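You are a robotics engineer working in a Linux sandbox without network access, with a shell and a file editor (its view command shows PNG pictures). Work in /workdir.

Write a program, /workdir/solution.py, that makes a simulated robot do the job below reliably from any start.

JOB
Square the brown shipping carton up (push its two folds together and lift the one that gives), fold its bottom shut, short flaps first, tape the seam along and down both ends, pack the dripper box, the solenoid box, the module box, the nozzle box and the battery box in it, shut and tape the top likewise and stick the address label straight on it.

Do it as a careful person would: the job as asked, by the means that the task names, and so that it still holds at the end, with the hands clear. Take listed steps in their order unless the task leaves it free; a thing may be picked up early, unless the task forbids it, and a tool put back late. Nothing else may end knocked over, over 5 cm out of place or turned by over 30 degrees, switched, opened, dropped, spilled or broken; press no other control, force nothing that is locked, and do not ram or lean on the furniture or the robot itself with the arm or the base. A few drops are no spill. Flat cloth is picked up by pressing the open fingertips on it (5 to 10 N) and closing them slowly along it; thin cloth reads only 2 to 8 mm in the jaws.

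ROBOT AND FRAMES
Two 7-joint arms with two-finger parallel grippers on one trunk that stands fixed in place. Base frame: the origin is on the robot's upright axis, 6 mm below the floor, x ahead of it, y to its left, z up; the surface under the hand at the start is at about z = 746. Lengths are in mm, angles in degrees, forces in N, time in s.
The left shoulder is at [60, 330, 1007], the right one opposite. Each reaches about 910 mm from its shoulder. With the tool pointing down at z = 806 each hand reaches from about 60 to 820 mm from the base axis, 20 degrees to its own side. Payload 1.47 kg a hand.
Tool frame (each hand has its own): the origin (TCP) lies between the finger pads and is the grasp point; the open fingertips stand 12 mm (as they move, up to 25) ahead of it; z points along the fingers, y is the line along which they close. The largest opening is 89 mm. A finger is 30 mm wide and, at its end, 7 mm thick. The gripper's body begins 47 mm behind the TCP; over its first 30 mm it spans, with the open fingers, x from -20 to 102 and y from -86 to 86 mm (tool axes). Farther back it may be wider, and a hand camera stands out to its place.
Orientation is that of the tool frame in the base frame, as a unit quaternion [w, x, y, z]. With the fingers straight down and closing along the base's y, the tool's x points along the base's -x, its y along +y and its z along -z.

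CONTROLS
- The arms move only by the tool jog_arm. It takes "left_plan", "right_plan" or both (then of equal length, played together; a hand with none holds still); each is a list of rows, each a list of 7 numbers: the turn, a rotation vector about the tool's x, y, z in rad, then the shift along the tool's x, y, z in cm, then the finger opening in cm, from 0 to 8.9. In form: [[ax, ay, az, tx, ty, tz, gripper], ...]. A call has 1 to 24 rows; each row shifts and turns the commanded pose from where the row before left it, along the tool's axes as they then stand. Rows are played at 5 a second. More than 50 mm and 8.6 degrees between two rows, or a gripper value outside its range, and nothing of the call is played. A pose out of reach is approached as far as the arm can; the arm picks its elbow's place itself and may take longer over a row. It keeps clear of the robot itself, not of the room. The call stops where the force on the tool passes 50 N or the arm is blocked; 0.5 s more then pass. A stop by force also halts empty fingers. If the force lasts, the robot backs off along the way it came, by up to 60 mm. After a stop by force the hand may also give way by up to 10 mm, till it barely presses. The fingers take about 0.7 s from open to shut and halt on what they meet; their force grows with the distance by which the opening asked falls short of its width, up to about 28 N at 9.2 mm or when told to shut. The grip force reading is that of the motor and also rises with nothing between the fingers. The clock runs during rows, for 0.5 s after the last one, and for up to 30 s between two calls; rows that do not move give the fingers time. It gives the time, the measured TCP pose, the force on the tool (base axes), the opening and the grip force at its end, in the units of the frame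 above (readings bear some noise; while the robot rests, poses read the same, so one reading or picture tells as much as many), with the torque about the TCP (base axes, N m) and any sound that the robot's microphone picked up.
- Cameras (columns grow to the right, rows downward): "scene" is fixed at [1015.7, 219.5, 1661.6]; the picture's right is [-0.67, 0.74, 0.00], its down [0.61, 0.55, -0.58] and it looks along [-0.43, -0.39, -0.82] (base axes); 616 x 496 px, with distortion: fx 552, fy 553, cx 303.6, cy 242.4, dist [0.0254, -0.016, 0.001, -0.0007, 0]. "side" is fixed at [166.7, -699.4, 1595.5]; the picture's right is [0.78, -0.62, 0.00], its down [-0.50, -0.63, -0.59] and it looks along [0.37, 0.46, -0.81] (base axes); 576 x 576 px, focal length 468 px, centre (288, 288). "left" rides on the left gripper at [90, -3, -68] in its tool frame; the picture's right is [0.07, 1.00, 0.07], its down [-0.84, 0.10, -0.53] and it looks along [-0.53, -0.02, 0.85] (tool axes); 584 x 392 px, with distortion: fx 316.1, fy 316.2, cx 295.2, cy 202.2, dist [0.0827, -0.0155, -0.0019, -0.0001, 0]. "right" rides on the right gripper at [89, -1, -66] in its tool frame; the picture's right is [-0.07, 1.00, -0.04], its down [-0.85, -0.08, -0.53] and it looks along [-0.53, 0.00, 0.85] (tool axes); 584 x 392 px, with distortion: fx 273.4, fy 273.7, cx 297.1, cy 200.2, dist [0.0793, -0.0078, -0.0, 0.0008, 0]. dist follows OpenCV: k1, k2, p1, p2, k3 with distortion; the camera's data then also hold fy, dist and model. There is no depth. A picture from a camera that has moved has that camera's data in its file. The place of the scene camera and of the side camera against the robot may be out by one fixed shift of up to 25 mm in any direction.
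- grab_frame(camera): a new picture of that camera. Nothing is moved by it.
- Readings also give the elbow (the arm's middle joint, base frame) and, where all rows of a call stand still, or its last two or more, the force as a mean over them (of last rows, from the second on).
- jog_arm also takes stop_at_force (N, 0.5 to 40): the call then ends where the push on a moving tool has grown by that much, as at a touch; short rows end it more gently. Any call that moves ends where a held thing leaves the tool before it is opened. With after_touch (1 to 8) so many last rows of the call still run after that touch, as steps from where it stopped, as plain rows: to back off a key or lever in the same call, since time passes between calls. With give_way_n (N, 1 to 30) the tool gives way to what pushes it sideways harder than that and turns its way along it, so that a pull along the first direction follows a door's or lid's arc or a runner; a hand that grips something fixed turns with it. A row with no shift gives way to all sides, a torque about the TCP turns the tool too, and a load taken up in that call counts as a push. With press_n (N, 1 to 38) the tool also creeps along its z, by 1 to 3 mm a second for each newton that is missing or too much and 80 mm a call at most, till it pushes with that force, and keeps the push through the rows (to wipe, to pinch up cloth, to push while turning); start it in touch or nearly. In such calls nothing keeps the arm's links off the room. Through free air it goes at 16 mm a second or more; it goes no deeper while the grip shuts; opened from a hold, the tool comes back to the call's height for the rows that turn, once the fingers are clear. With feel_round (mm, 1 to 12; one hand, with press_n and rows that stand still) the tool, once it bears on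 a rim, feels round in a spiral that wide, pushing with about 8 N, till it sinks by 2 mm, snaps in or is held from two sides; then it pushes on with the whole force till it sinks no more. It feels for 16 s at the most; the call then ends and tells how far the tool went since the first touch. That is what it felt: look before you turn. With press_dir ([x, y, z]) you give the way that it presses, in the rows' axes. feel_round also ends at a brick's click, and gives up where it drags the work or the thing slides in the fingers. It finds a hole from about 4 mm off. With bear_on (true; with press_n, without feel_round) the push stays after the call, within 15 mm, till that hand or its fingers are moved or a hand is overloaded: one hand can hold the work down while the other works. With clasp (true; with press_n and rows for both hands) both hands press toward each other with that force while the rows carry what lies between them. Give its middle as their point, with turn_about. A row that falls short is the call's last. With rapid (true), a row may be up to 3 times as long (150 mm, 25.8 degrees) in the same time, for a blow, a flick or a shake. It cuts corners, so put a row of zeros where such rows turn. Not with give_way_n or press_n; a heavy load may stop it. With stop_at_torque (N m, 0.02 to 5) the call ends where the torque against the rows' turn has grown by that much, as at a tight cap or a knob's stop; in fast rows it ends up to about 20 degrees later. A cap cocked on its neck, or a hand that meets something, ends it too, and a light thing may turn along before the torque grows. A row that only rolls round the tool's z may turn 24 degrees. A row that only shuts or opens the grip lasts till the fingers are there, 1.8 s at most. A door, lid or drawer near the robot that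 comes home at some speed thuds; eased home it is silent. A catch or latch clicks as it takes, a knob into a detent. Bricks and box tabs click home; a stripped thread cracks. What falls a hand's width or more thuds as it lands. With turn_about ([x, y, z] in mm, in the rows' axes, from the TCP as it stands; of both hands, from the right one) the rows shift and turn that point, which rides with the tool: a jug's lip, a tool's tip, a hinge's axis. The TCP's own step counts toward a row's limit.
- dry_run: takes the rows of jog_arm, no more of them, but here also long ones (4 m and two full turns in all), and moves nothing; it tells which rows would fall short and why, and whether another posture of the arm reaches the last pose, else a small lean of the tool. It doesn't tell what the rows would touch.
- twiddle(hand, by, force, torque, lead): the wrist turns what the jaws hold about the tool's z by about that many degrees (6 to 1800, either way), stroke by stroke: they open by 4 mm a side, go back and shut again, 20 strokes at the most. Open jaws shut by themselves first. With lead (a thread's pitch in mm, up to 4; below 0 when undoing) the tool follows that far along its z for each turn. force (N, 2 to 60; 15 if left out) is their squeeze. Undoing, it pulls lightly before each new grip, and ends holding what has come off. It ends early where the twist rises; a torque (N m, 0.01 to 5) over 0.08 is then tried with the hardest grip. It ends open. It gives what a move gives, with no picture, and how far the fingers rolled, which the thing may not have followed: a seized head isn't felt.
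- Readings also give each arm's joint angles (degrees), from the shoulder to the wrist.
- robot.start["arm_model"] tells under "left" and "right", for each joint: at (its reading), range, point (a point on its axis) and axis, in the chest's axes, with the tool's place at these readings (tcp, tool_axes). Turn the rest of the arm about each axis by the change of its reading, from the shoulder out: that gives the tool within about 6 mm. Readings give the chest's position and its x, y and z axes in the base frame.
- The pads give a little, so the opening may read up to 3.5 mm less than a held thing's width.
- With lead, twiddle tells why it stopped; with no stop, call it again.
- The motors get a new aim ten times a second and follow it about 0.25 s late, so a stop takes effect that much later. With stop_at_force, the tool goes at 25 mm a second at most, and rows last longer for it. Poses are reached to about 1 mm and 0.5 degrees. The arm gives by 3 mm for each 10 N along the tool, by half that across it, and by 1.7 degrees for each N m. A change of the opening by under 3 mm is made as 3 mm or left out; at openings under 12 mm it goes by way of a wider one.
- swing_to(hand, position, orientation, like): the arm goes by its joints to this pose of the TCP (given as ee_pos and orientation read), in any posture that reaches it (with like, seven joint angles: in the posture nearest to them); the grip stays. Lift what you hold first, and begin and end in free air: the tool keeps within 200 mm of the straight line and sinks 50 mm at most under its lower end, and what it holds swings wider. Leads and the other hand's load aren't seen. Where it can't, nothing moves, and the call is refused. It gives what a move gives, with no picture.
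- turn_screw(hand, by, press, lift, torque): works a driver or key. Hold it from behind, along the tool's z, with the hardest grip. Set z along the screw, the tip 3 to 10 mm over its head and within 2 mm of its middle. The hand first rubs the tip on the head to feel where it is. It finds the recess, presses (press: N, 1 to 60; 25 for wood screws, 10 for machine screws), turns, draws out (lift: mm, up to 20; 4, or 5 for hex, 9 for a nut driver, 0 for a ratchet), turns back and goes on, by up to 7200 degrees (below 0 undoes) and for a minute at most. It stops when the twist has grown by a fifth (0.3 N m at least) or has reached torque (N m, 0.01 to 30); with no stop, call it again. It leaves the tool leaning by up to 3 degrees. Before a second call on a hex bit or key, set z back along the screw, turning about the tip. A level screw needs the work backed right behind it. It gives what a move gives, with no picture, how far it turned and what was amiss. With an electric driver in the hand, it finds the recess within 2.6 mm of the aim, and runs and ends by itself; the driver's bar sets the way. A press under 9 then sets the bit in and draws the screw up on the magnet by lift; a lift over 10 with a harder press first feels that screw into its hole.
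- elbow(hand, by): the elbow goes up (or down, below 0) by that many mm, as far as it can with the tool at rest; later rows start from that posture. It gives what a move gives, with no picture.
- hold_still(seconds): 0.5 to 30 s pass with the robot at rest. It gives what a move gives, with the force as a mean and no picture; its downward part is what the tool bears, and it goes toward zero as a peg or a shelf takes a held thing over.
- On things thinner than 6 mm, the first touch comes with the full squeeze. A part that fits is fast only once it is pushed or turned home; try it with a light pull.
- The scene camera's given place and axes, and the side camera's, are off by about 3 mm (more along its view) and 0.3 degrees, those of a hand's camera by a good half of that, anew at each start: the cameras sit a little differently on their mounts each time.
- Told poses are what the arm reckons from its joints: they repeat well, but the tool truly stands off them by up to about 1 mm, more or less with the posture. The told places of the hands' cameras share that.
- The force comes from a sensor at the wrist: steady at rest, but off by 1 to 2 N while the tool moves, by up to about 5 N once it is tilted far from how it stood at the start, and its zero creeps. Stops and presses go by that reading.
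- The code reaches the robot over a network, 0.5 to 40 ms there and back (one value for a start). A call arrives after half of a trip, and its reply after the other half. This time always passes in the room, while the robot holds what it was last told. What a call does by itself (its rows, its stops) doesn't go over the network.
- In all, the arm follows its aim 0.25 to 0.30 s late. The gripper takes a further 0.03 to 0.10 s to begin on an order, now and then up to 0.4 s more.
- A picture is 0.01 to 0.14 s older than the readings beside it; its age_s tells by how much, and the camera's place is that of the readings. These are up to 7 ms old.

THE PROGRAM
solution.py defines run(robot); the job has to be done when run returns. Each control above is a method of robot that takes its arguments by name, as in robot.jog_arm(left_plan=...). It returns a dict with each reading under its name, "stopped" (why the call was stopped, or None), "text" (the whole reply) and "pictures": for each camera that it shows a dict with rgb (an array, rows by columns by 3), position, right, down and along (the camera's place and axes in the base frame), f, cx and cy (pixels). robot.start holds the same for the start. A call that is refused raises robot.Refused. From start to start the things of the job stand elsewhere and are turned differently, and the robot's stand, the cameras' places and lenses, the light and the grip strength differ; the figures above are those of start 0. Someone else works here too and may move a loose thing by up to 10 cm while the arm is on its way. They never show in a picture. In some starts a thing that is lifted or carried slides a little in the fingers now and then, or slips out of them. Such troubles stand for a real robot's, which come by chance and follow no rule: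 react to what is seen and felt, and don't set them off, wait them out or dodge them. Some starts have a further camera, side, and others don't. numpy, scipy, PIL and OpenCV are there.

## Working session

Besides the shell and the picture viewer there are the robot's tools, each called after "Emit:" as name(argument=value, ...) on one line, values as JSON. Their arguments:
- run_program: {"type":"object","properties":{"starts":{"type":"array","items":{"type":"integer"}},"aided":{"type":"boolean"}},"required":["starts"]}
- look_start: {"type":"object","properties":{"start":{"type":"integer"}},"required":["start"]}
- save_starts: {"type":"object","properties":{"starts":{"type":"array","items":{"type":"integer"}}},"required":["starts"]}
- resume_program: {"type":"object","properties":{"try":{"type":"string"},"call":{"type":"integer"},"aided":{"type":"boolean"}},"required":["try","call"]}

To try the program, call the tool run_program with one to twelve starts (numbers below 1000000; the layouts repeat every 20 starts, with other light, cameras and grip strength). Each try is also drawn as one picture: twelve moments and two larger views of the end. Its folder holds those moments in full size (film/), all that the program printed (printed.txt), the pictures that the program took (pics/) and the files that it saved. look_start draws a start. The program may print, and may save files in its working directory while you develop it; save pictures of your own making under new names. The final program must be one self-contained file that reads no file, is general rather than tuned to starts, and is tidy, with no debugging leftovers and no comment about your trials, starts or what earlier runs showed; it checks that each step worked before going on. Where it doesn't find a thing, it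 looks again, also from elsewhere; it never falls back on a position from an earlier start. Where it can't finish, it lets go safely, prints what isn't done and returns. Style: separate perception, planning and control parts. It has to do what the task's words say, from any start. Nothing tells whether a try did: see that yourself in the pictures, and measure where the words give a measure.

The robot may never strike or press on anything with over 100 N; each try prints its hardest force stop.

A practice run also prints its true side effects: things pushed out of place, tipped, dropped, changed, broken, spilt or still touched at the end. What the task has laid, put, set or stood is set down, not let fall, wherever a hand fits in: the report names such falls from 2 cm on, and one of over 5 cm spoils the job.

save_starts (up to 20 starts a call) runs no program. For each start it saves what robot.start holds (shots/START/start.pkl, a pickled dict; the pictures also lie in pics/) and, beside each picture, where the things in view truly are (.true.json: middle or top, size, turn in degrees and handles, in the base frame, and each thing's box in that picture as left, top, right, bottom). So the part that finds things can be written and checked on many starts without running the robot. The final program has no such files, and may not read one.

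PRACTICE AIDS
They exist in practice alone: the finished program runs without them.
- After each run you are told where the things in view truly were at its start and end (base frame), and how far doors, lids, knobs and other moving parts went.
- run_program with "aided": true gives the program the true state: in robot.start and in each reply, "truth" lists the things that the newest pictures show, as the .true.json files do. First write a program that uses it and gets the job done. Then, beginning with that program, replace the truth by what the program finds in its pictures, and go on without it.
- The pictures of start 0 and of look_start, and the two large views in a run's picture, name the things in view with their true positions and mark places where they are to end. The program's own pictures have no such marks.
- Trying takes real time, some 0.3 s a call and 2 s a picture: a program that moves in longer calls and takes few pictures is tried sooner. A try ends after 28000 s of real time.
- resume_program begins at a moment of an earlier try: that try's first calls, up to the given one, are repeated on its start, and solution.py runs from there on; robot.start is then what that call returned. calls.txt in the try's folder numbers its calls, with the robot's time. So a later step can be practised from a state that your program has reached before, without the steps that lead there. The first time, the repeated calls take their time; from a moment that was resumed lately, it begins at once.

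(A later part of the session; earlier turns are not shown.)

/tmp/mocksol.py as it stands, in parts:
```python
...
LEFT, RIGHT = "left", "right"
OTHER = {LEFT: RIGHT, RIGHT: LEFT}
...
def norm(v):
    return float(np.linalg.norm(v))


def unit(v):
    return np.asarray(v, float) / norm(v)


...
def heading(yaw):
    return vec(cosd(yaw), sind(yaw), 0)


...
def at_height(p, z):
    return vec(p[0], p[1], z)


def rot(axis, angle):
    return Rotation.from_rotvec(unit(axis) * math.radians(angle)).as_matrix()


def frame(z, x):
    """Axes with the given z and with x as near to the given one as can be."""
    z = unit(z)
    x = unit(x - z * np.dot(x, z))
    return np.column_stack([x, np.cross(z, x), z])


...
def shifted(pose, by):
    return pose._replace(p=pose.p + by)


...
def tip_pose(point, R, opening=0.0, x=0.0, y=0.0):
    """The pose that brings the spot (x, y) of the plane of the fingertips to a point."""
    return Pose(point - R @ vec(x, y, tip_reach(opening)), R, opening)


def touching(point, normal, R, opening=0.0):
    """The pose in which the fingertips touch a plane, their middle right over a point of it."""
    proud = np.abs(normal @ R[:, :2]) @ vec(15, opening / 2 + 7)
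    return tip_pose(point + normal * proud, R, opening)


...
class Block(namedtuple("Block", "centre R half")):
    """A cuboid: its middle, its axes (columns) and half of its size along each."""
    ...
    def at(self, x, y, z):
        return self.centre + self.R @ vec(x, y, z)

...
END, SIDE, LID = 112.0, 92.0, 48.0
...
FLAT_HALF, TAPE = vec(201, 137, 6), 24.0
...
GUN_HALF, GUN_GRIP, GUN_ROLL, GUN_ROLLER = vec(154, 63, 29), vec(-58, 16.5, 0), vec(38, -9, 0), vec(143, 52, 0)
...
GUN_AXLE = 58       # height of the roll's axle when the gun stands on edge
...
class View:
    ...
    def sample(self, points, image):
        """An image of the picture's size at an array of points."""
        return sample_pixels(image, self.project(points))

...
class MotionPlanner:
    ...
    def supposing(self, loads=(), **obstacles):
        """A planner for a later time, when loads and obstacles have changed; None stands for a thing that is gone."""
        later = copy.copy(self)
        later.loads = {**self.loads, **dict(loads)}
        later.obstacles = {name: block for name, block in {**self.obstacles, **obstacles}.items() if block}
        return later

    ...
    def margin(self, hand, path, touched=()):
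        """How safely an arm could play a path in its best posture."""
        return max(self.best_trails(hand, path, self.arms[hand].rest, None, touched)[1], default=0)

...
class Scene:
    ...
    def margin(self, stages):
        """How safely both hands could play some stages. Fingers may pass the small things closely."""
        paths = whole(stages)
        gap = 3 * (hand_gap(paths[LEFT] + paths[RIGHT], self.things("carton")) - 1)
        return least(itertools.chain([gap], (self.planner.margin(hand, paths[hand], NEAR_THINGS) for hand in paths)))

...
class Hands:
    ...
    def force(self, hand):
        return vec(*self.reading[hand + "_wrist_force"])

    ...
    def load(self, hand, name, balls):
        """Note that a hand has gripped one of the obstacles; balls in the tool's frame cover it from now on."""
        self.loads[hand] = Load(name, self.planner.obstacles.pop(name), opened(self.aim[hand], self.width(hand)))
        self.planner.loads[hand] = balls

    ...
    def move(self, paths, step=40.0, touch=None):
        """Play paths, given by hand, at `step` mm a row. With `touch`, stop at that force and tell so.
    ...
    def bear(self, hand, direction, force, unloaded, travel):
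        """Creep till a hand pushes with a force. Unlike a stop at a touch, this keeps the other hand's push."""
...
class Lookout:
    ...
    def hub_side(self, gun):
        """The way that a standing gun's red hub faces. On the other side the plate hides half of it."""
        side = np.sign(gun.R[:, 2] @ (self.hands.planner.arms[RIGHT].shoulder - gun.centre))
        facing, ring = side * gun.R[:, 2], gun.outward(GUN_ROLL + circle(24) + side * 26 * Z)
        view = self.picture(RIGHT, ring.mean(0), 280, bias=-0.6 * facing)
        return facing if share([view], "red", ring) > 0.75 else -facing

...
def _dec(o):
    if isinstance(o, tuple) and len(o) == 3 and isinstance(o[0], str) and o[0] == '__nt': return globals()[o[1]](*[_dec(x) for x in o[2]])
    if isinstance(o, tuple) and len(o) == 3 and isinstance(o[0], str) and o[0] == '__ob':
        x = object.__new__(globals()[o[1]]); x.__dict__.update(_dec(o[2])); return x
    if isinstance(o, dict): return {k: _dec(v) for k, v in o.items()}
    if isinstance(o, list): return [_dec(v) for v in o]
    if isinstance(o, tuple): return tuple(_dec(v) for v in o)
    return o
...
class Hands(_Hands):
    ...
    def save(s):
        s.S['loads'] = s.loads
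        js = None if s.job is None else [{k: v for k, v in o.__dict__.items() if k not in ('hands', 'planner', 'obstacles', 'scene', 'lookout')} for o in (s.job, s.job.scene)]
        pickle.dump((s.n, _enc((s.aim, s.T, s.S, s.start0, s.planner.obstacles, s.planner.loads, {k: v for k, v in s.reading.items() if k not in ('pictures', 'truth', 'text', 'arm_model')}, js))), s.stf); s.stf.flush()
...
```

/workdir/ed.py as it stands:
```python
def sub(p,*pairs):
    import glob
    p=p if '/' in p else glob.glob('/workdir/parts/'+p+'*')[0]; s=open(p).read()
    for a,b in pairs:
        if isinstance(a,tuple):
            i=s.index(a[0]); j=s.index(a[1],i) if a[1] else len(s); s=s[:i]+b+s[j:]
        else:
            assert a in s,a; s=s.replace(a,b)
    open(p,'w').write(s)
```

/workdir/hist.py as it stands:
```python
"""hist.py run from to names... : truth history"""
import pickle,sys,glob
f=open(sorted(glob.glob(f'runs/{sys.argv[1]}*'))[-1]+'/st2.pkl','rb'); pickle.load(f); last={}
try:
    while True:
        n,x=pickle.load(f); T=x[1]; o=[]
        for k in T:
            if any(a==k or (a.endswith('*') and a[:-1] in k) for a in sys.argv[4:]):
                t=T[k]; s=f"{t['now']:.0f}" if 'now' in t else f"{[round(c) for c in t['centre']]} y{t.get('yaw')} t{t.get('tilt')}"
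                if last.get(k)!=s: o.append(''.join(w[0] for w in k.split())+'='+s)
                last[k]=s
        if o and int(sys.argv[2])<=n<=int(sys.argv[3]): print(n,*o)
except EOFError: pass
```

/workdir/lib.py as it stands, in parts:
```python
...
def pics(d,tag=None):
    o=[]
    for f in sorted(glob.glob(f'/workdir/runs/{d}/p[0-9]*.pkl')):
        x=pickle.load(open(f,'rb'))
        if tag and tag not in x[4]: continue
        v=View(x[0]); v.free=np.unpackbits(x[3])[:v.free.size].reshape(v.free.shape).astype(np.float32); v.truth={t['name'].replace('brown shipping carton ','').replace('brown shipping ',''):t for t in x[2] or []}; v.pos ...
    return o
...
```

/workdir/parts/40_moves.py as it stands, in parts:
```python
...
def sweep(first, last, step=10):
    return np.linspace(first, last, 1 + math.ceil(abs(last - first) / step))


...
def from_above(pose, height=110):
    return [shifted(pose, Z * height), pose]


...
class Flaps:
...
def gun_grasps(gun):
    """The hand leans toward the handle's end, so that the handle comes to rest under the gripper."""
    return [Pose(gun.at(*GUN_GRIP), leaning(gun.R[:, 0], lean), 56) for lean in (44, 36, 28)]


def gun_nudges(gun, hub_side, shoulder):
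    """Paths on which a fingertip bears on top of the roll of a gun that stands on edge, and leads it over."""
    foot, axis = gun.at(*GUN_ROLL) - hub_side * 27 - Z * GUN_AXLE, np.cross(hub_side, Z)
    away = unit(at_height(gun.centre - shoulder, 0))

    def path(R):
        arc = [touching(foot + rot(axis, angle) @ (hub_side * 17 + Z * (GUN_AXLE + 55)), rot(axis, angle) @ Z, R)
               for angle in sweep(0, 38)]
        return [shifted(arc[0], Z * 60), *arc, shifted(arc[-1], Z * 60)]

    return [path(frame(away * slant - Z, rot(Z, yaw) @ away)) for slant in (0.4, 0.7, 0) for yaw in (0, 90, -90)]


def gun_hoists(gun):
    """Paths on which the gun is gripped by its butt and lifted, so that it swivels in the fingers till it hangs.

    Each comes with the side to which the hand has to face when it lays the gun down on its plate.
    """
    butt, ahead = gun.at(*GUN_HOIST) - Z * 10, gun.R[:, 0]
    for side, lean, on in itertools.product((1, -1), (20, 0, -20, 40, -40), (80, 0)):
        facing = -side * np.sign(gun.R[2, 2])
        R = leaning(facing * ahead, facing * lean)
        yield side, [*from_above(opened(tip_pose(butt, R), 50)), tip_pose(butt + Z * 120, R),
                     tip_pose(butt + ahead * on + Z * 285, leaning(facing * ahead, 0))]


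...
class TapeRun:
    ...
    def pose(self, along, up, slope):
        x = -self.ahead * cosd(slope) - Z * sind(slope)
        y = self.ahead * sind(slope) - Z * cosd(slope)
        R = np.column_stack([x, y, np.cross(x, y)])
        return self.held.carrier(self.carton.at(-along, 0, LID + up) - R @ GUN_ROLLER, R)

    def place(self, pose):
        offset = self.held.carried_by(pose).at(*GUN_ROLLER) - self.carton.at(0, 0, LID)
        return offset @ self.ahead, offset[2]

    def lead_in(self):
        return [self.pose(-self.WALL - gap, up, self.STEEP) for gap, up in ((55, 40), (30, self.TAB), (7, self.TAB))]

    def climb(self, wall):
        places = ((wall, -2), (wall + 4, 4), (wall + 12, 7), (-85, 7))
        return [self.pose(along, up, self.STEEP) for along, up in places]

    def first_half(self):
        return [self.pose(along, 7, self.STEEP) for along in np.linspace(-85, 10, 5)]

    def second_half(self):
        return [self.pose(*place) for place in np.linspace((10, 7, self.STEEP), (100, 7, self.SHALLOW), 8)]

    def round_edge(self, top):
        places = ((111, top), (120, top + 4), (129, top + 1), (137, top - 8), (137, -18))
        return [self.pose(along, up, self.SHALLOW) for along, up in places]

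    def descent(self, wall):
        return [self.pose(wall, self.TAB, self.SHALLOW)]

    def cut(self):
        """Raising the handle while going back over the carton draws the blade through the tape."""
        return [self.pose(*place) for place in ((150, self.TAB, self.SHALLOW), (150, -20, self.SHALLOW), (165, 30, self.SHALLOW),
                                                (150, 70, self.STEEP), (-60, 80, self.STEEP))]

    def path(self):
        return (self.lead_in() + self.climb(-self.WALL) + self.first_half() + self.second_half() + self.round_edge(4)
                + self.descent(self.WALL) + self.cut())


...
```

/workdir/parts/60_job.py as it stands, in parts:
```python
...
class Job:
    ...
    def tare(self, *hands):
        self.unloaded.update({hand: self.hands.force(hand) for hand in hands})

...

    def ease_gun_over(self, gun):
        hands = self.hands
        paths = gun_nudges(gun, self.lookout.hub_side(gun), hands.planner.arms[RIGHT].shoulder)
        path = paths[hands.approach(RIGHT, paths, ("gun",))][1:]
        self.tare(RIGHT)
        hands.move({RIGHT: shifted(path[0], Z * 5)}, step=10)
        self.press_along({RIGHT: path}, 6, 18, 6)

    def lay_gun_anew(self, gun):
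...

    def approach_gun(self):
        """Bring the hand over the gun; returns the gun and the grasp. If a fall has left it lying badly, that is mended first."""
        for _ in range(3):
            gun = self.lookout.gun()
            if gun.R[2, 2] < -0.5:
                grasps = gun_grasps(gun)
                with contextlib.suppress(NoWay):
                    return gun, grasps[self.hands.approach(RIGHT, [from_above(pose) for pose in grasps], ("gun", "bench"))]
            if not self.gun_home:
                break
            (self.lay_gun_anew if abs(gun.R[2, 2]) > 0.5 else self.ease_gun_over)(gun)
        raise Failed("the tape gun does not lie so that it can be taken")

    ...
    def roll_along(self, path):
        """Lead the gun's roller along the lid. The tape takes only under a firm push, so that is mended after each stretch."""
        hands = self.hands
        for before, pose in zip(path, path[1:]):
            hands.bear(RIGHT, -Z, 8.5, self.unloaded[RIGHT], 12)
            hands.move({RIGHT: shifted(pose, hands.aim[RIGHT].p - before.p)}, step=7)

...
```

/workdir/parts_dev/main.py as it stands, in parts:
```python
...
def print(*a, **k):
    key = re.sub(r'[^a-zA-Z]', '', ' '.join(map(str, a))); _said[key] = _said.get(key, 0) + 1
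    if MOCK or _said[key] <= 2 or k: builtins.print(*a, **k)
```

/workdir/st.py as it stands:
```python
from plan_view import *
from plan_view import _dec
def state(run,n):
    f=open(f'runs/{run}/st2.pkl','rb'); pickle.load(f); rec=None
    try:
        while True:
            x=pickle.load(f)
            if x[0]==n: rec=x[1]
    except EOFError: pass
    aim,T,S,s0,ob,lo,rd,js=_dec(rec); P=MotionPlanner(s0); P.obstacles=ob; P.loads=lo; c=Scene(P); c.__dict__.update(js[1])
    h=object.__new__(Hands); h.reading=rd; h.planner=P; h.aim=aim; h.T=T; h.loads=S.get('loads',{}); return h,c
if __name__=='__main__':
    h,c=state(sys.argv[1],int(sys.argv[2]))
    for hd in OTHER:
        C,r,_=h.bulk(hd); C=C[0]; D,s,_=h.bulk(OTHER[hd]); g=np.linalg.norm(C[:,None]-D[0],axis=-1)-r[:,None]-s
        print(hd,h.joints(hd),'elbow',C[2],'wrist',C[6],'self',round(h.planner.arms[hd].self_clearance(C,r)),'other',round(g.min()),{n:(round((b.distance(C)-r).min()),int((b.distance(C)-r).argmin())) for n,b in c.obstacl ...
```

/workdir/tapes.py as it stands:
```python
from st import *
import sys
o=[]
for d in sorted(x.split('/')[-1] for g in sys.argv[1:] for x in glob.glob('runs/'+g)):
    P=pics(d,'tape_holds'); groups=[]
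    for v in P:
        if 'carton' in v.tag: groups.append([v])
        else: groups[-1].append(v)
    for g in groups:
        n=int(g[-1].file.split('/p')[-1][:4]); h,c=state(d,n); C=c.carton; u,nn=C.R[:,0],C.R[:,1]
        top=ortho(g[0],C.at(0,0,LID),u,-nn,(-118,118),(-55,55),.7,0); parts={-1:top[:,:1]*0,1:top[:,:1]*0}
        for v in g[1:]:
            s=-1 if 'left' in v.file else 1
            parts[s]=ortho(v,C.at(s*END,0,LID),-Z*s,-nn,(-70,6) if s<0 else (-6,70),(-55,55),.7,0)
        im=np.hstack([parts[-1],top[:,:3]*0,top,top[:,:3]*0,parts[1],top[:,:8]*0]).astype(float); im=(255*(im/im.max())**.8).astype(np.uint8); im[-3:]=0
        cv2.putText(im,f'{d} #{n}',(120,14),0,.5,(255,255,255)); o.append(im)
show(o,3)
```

```bash
cd /workdir; python3 hist.py 076_start96 400 415 'red*' | tr '\n' ';'; python3 hist.py 076_start61 122 140 'red*' | tr '\n' ';'; python3 - <<'E'
from ed import sub
sub('40',("(20, 0, -20, 40, -40), (80, 0))","(0, 20, 40), (80, 230, -60))"),("facing * ahead, facing * lean)","facing * ahead, lean)"),
("tip_pose(butt + Z * 120, R),","tip_pose(butt + ahead * on / 3 + Z * 120, R),"))
E
cat > t_hoist.py <<'E'
from st import *
h,c=state('076_start96',419); P=h.planner; print(c.obstacles['leaflet'].centre,c.bench.at(-365,-700,0),c.bench.at(-365,700,0))
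P=P.supposing(leaflet=None,carton=None,back=None)
for r in (300,400,600,680,740,800):
    o=[]
    for yaw in range(0,360,30):
        gun=Block(at_height(P.arms[RIGHT].shoulder+heading(-20)*r,c.level+29),rot(Z,yaw-20)@rot(X,180),GUN_HALF); Q=P.supposing(gun=gun)
        g=any(Q.margin(RIGHT,from_above(p),('gun','bench'))>0 for p in gun_grasps(gun))
        o.append(('G' if g else '.')+next(('h' for s,p in gun_hoists(gun) if Q.margin(RIGHT,p,('gun','bench'))>0),'.'))
    print(r,*o)
E
python3 t_hoist.py
```

```text
407 rtg=[666, -309, 765] y83.0 t0;408 rtg=[666, -310, 777] y83.0 t0;409 rtg=[667, -310, 877] y83.0 t0;125 rtg=[454, -587, 764] y-35.0 t0;126 rtg=[455, -586, 775] y-35.0 t0;127 rtg=[454, -587, 875] y-35.0 t0;128 rtg=[455, -589, 833] y-9.0 t12;129 rtg=[403, -631, 764] y-2.0 t0;137 rtg=[403, -630, 764] y-2.0 t0;138 rtg=[403, -630, 776] y-2.0 t0;139 rtg=[403, -630, 874] y-2.0 t3;140 rtg=[389, -563, 862] y22.0 t3;[966.5 110.  840.2] [ 470.9 -756.   685.5] [203.8 618.2 685.5]
300 .h Gh Gh Gh Gh Gh Gh Gh Gh Gh Gh Gh
400 Gh Gh Gh Gh Gh Gh Gh Gh Gh Gh Gh Gh
600 Gh Gh Gh Gh .h .h .h .h Gh Gh Gh Gh
680 Gh Gh Gh .. .h .h .h .h .h G. Gh Gh
740 Gh Gh G. .. .. .h .h .h .. .. G. Gh
800 Gh G. .. .. .. .. .. .. .. .. G. G.
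```

```bash
cd /workdir && python3 - <<'E'
from ed import sub
s=open('parts/40_moves.py').read(); a=s.index('def gun_nudges'); b=s.index('def gun_hoists')
s=s[:a]+'''def fingertip_paths(spots, away):
    """Paths on which a fingertip comes down on a thing and leads it through spots, each a point with its normal."""
    for slant, yaw in itertools.product((0.4, 0.7, 0), (0, 90, -90)):
        way = [touching(point, normal, frame(away * slant - Z, rot(Z, yaw) @ away)) for point, normal in spots]
        yield [shifted(way[0], Z * 60), *way, shifted(way[-1], Z * 60)]


def gun_tipping(gun, hub_side):
    """The spots through which the top of the roll goes when a gun that stands on edge is led over."""
    foot, axis = gun.at(*GUN_ROLL) - hub_side * 27 - Z * GUN_AXLE, np.cross(hub_side, Z)
    return [(foot + rot(axis, angle) @ (hub_side * 17 + Z * (GUN_AXLE + 55)), rot(axis, angle) @ Z) for angle in sweep(0, 38)]


'''+s[b:]; open('parts/40_moves.py','w').write(s)
sub('60',("""    def ease_gun_over(self, gun):
        hands = self.hands
        paths = gun_nudges(gun, self.lookout.hub_side(gun), hands.planner.arms[RIGHT].shoulder)
""","""    def lead_gun(self, spots, away):
        hands, paths = self.hands, list(fingertip_paths(spots, unit(away)))
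"""),("""        for _ in range(3):
            gun = self.lookout.gun()
""","""        for _ in range(4):
            gun = self.lookout.gun()
"""),("""            (self.lay_gun_anew if abs(gun.R[2, 2]) > 0.5 else self.ease_gun_over)(gun)
""","""            self.right_gun(gun)
"""),("""    def approach_gun(self):
""","""    def right_gun(self, gun):
        away = at_height(gun.centre - self.hands.planner.arms[RIGHT].shoulder, 0)
        if abs(gun.R[2, 2]) < 0.5:
            self.lead_gun(gun_tipping(gun, self.lookout.hub_side(gun)), away)
        elif norm(away) > 650:
            self.lead_gun([(gun.at(20, 5, 0) + Z * 28 - unit(away) * nearer, Z) for nearer in (0, norm(away) - 585)], away)
        else:
            self.lay_gun_anew(gun)

    def approach_gun(self):
"""))
E
cat > t_over.py <<'E'
from st import *
from plan_view import _dec
for d in sorted(x.split('/')[-1] for g in sys.argv[1:] for x in glob.glob('runs/'+g)):
    f=open(f'runs/{d}/st2.pkl','rb'); pickle.load(f); N=0; o=[]
    try:
        while True:
            n,rec=pickle.load(f); aim,T,S,s0,ob,lo,rd,js=_dec(rec)
            for h in OTHER:
                if lo[h] is None: continue
                P=aim[h]; p=P.p+P.R@lo[h][:,:3].mean(0); b=js[1]['bench']; m=(b.half-np.abs((p-b.centre)@b.R))[:2].min(); N+=1
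                if m<50: o.append(f"{ {5:'g',2:'b',4:'l'}[len(lo[h])] }{m:.0f}")
    except EOFError: pass
    print(d[9:],N,*o[:14])
E
python3 t_over.py '076*' '069_start7*' '066*' '062*'; UNTIL=tape ./b "" 076_start96 411
```

```text
44 206
47 152
49 83
63 2
69 169
70 165
71 96
73 154
75 90
76 286
78 113
111 166
61 175
65 180
96 96
```

Emit:
resume_program(try="076_start96", call=411, aided=true)

```text
start 96: the program ran to its end; ended at 949 s after 113 calls; force stops 0; side effects: none; picture: runs/077_start96/film.png
truly, at the start (base frame, mm): brown shipping carton middle [498.0, 73.0, 738.0], turned -96.0 degrees; dripper box middle [722.0, 221.0, 756.0], turned -41.0 degrees; brown shipping carton inside top [459.0, 77.0, 830.0], turned -96.0 degrees; solenoid box middle [326.0, 317.0, 758.0], turned -10.0 degrees; module box middle [300.0, 423.0, 753.0], turned 23.0 degrees; nozzle box middle [335.0, 224.0, 751.0], turned 76.0 degrees; battery box middle [548.0, 241.0, 747.0], turned 17.0 degrees; address label middle [627.0, 381.0, 811.0], turned -47.0 degrees; brown shipping carton back wall middle [480.0, -106.0, 748.0], turned to 178.0 degrees (shut 90.0, open 0.0); brown shipping carton back bottom flap middle [389.0, -96.0, 748.0], turned to 0.0 degrees (shut 90.0, open 0.0); brown shipping carton right wall middle [478.0, -126.0, 741.0], turned to 2.0 degrees (shut 90.0, open 0.0); brown shipping carton right bottom flap middle [391.0, -117.0, 741.0], turned to -0.0 degrees (shut 90.0, open 0.0); brown shipping carton back top flap middle [571.0, -115.0, 748.0], turned to 0.0 degrees (shut 90.0, open 0.0); brown shipping carton left wall middle [500.0, 93.0, 745.0], turned to 2.0 degrees (shut 90.0, open 0.0); brown shipping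 carton front bottom flap middle [408.0, 83.0, 738.0], turned to 0.0 degrees (shut 90.0, open 0.0); brown shipping carton right top flap middle [565.0, -134.0, 741.0], turned to -0.0 degrees (shut 90.0, open 0.0)
truly, at the end (base frame, mm): brown shipping carton middle [557.0, -82.0, 784.0], turned -86.0 degrees; dripper box middle [515.0, -19.0, 763.0], turned 95.0 degrees; brown shipping carton inside top [465.0, -89.0, 744.0], turned -86.0 degrees; solenoid box middle [440.0, -27.0, 765.0], turned -81.0 degrees; module box middle [523.0, -149.0, 760.0], turned 96.0 degrees; nozzle box middle [462.0, -115.0, 758.0], turned 95.0 degrees; battery box middle [464.0, -116.0, 784.0], turned 96.0 degrees; address label middle [627.0, 381.0, 811.0], turned -47.0 degrees; brown shipping carton right wall middle [474.0, -203.0, 784.0], turned to 88.3 degrees (shut 90.0, open 0.0); brown shipping carton left wall middle [457.0, 20.0, 784.0], turned to 88.3 degrees (shut 90.0, open 0.0); brown shipping carton left top flap middle [462.0, -25.0, 825.0], turned to 90.0 degrees (shut 90.0, open 0.0); brown shipping carton right top flap middle [469.0, -157.0, 825.0], turned to 90.0 degrees (shut 90.0, open 0.0); brown shipping carton front top flap middle [511.0, -85.0, 829.0], turned to 90.3 degrees (shut 90.0, open 0.0); red tape gun middle [668.0, -306.0, 765.0], turned 83.0 degrees; brown shipping carton left bottom flap middle [462.0, -25.0, 742.0], turned to 89.7 degrees (shut 90.0, open 0.0); brown shipping carton back top flap middle [420.0, -97.0, 829.0], turned to 90.2 degrees (shut 90.0, open 0.0)
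truly, parts that move: brown shipping carton back wall turns from 90 (shut) to 0 (open) degrees: 178 at the start, 45 to 178 on the way, 91.7 at the end; brown shipping carton back bottom flap turns from 90 (shut) to 0 (open) degrees: 0 at the start, -0.8 to 90.3 on the way, 90 at the end; brown shipping carton right wall turns from 90 (shut) to 0 (open) degrees: 2 at the start, 2 to 135 on the way, 88.3 at the end; brown shipping carton right bottom flap turns from 90 (shut) to 0 (open) degrees: -0 at the start, -0 to 117.9 on the way, 89.7 at the end; brown shipping carton back top flap turns from 90 (shut) to 0 (open) degrees: 0 at the start, 0 to 90.3 on the way, 90.2 at the end; brown shipping carton left wall turns from 90 (shut) to 0 (open) degrees: 2 at the start, 2 to 135 on the way, 88.3 at the end; brown shipping carton front bottom flap turns from 90 (shut) to 0 (open) degrees: 0 at the start, 0 to 90.3 on the way, 90 at the end; brown shipping carton right top flap turns from 90 (shut) to 0 (open) degrees: -0 at the start, -0 to 100.3 on the way, 90 at the end
#419 NOWAY right approach_gun take_gun 3 now [-43.  36.  26.  70.   8.  68. -70.] 158.0
#432 NOWAY right approach_gun take_gun 3 now [-25.  -3.   6. 122.  13.  39. -27.] 136.0
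#509 {'heard': 'snap'}
  fit taped [0.67, 0.67] [ 2.5 -2.1] [-0.9 -3. ]
#524 tape; #524 end, real 296s cpu 5s
```

```bash
cd /workdir; python3 tapes.py '076*' '077*' '075*' | tail -3; python3 -c "
from PIL import Image; i=Image.open('/workdir/v/a.png'); print(i.size); i.thumbnail((900,900)); i.save('/workdir/v/a.png')"; ./b ""
```

```text
(1710, 474)
```

View /workdir/v/a.png

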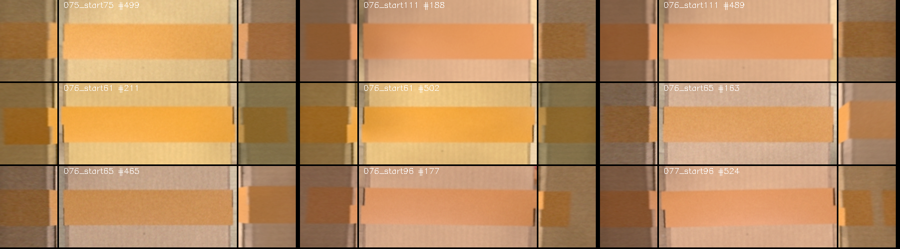

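```bash
cd /workdir && cat tapes.py; grep -n "def shows_tape" -A14 parts/24_carton.py | cut -d- -f2-; W=125 ./tr 077_96 466 480 | grep -v pic;  W=125 ./tr 077_96 502 509
```

```text
from st import *
import sys
o=[]
for d in sorted(x.split('/')[-1] for g in sys.argv[1:] for x in glob.glob('runs/'+g)):
    P=pics(d,'tape_holds'); groups=[]
    for v in P:
        if 'carton' in v.tag: groups.append([v])
        else: groups[-1].append(v)
    for g in groups:
        n=int(g[-1].file.split('/p')[-1][:4]); h,c=state(d,n); C=c.carton; u,nn=C.R[:,0],C.R[:,1]
        top=ortho(g[0],C.at(0,0,LID),u,-nn,(-118,118),(-55,55),.7,0); parts={-1:top[:,:1]*0,1:top[:,:1]*0}
        for v in g[1:]:
            s=-1 if 'left' in v.file else 1
            parts[s]=ortho(v,C.at(s*END,0,LID),-Z*s,-nn,(-70,6) if s<0 else (-6,70),(-55,55),.7,0)
        im=np.hstack([parts[-1],top[:,:3]*0,top,top[:,:3]*0,parts[1],top[:,:8]*0]).astype(float); im=(255*(im/im.max())**.8).astype(np.uint8); im[-3:]=0
        cv2.putText(im,f'{d} #{n}',(120,14),0,.5,(255,255,255)); o.append(im)
show(o,3)
140:def shows_tape(view, line, across):
    """Whether all that is seen of a line is more orange than the board to both sides of it."""
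    rows = np.array([np.linspace(*line, 50) + across * side * 2 * TAPE for side in (-1, 0, 1)])
    before, tape, behind = view.sample(rows, cv2.blur(view.tones[..., 1:].sum(-1), (5, 5)))
    return np.sum((tape < np.minimum(before, behind) + 0.15) & view.sees(rows).all(0)) < 2
#466 t874 lay_tape.bear | r [ 479.6 -232.2 996.4] F[-0.4 -0.1 -4. ] w22.0 
#467 t875 lay_tape.bear | r [ 479.6 -228.6 995.5] F[-0.4 -0.1 -3.9] w22.0 
#468 t876 lay_tape.bear | r [ 479.1 -226.6 995.4] F[-0.1 -2.2 -4.1] w22.0 
#469 t877 lay_tape.bear | r [ 479.2 -224.5 995.8] F[ 0. -3.5 -4.2] w22.0 
#470 t877 lay_tape.bear | r [ 479.2 -222.8 996.2] F[-0.2 -4.2 -4.3] w22.0 {'heard': 'rip'}
#471 t878 lay_tape.bear | r [ 479.4 -221.5 996.2] F[-0.2 -5.5 -3.9] w22.0 
#472 t879 lay_tape.bear | r [ 479.5 -221. 996.4] F[-0.1 -5.8 -4.2] w22.0 
#473 t882 lay_tape.move | r [ 475.9 -189.7 1046.8] F[ 0. -0.7 2.2] w22.0 {'heard': 'rip, rip'}
#474 t883 roll_along.bear | r [ 475.6 -189.9 1046.8] F[ 0.2 -1. 4.3] w22.0 
#475 t884 roll_along.move | r [ 474.4 -166.2 1046.8] F[-0.1 -1. 4.3] w22.0 {'heard': 'rip'}
#476 t886 roll_along.move | r [ 472.6 -142.4 1046.7] F[-0.4 -0.8 4.1] w22.0 {'heard': 'rip'}
#477 t887 roll_along.move | r [ 471.5 -118.1 1046.7] F[-0.4 -1. 4.3] w22.0 {'heard': 'rip'}
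#478 t888 roll_along.move | r [ 469.9 -94.6 1046.8] F[-0.1 -1.2 4.4] w22.0 {'heard': 'rip'}
#479 t891 lay_tape.move | l [533.9 6.6 864.9] F[-0.2 -0.2 -0.2] w0.0 
#480 t892 lay_tape.bear | l [533.8 6.6 861.7] F[ 0. 0. -0.2] w0.0 
#502 t915 lay_tape.bear | r [450.9 160.6 977.4] F[-0.4 4.2 -2.4] w22.0 {'heard': 'rip'}
#503 t916 lay_tape.bear | r [450.8 159.6 977. ] F[-0.4 5. -2.7] w22.0 
#504 t917 lay_tape.bear | r [451.1 159.1 977.2] F[-0.8 4.9 -3.2] w22.0 
#505 t918 lay_tape.bear | r [451.1 158.3 977.4] F[-0.7 5.3 -3. ] w22.0 
#506 t918 lay_tape.bear | r [450.4 157.8 977.9] F[-0.5 6.7 -1.9] w22.0 
#507 t920 lay_tape.move | r [450.6 157. 952.2] F[-1.1 5.2 -4.1] w22.4 {'heard': 'rip'}
#508 t923 lay_tape.move | r [ 456.3 92.2 1082. ] F[-0.4 0. -4.1] w22.0 
#509 t926 lay_tape.move | r [ 474.7 -164.3 1118.4] F[-0.5 0.3 -3.9] w22.0 {'heard': 'snap'}
```

```bash
cd /workdir && python3 - <<'E'
from ed import sub
sub('40',("""    def climb(self, wall):
        places = ((wall, -2), (wall + 4, 4), (wall + 12, 7), (-85, 7))
        return [self.pose(along, up, self.STEEP) for along, up in places]
""","""    def climb(self):
        return [self.pose(-self.WALL, up, self.STEEP) for up in np.linspace(self.TAB, -6, 4)]

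    def onto_lid(self, wall):
        return [self.pose(along, up, self.STEEP) for along, up in ((wall, -2), (wall + 4, 4), (wall + 12, 7), (-85, 7))]
"""),("""    def descent(self, wall):
        return [self.pose(wall, self.TAB, self.SHALLOW)]
""","""    def descent(self):
        return [self.pose(self.WALL, up, self.SHALLOW) for up in np.linspace(-18, self.TAB, 3)]
"""),("""        return (self.lead_in() + self.climb(-self.WALL) + self.first_half() + self.second_half() + self.round_edge(4)
                + self.descent(self.WALL) + self.cut())
""","""        return (self.lead_in() + self.climb() + self.onto_lid(-self.WALL) + self.first_half() + self.second_half()
                + self.round_edge(4) + self.descent() + self.cut())
"""))
sub('60',('''    def roll_along(self, path):
        """Lead the gun's roller along the lid. The tape takes only under a firm push, so that is mended after each stretch."""
''','''    def roll_along(self, path, push=-Z, force=8.5):
        """Lead the gun's roller along the board. The tape takes only under a firm push, so that is mended before each stretch."""
'''),("hands.bear(RIGHT, -Z, 8.5, self.unloaded[RIGHT], 12)","hands.bear(RIGHT, push, force, self.unloaded[RIGHT], 12)"),
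("""        hands.move({RIGHT: way.climb(way.place(hands.aim[RIGHT])[0])}, step=6)
""","""        self.roll_along(way.climb(), way.ahead, 7.5)
        hands.move({RIGHT: way.onto_lid(way.place(hands.aim[RIGHT])[0])}, step=6)
"""),("""        hands.bear(RIGHT, -way.ahead, 7, hands.force(RIGHT), 32)
        hands.move({RIGHT: way.descent(way.place(hands.aim[RIGHT])[0])}, step=6)
""","""        self.tare(RIGHT)
        hands.bear(RIGHT, -way.ahead, 7, self.unloaded[RIGHT], 32)
        self.roll_along(way.descent(), -way.ahead, 7.5)
"""))
E
cat > /tmp/a.py <<'E'
import sys; sys.path.insert(0,'/workdir')
from st import *
for d in sorted(x.split('/')[-1] for g in ('069_start7*','07[4-7]*','066*') for x in glob.glob('runs/'+g)):
    o=[]
    for v in pics(d,'tape_holds'):
        if 'carton' in v.tag: continue
        n=int(v.file.split('/p')[-1][:4]); h,c=state(d,n); C=c.carton; s=-1 if 'left' in v.file else 1
        D=np.arange(4,64,2); rows=np.array([[C.at(s*END,k*2*TAPE,LID-x) for x in D] for k in (-1,0,1)])
        a,t,b=v.sample(rows,cv2.blur(v.tones[...,1:].sum(-1),(3,3))); e=t-np.minimum(a,b); m=np.median(e[3:14]); bad=D[e<.5*m]
        o.append(f"{'LR'[s>0]}{bad[bad>6][0] if (bad>6).any() else 64}({m:.2f})")
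    print(d[9:],*o)
E
python3 /tmp/a.py; ./b ""
```

```text
69 L62(0.48) R62(0.65) L64(0.45) R64(0.60)
70 L64(0.59) R64(0.60) L64(0.58) R64(0.64)
71 L64(0.62) R64(0.68)
73 L64(0.63) R62(0.84)
75 L62(0.56) R62(0.47)
76 L64(0.54) R62(0.60)
78 L64(0.69) R60(0.82)
78 L64(0.63) R64(0.80)
75 L64(0.52) R64(0.48)
111 L64(0.53) R56(0.55) L64(0.49) R64(0.55)
61 L64(0.82) R60(0.65) L64(0.71) R64(0.59)
65 L64(0.53) R64(0.45) L64(0.53) R64(0.59)
96 L62(0.46) R36(0.54)
96 L64(0.47) R40(0.53)
```

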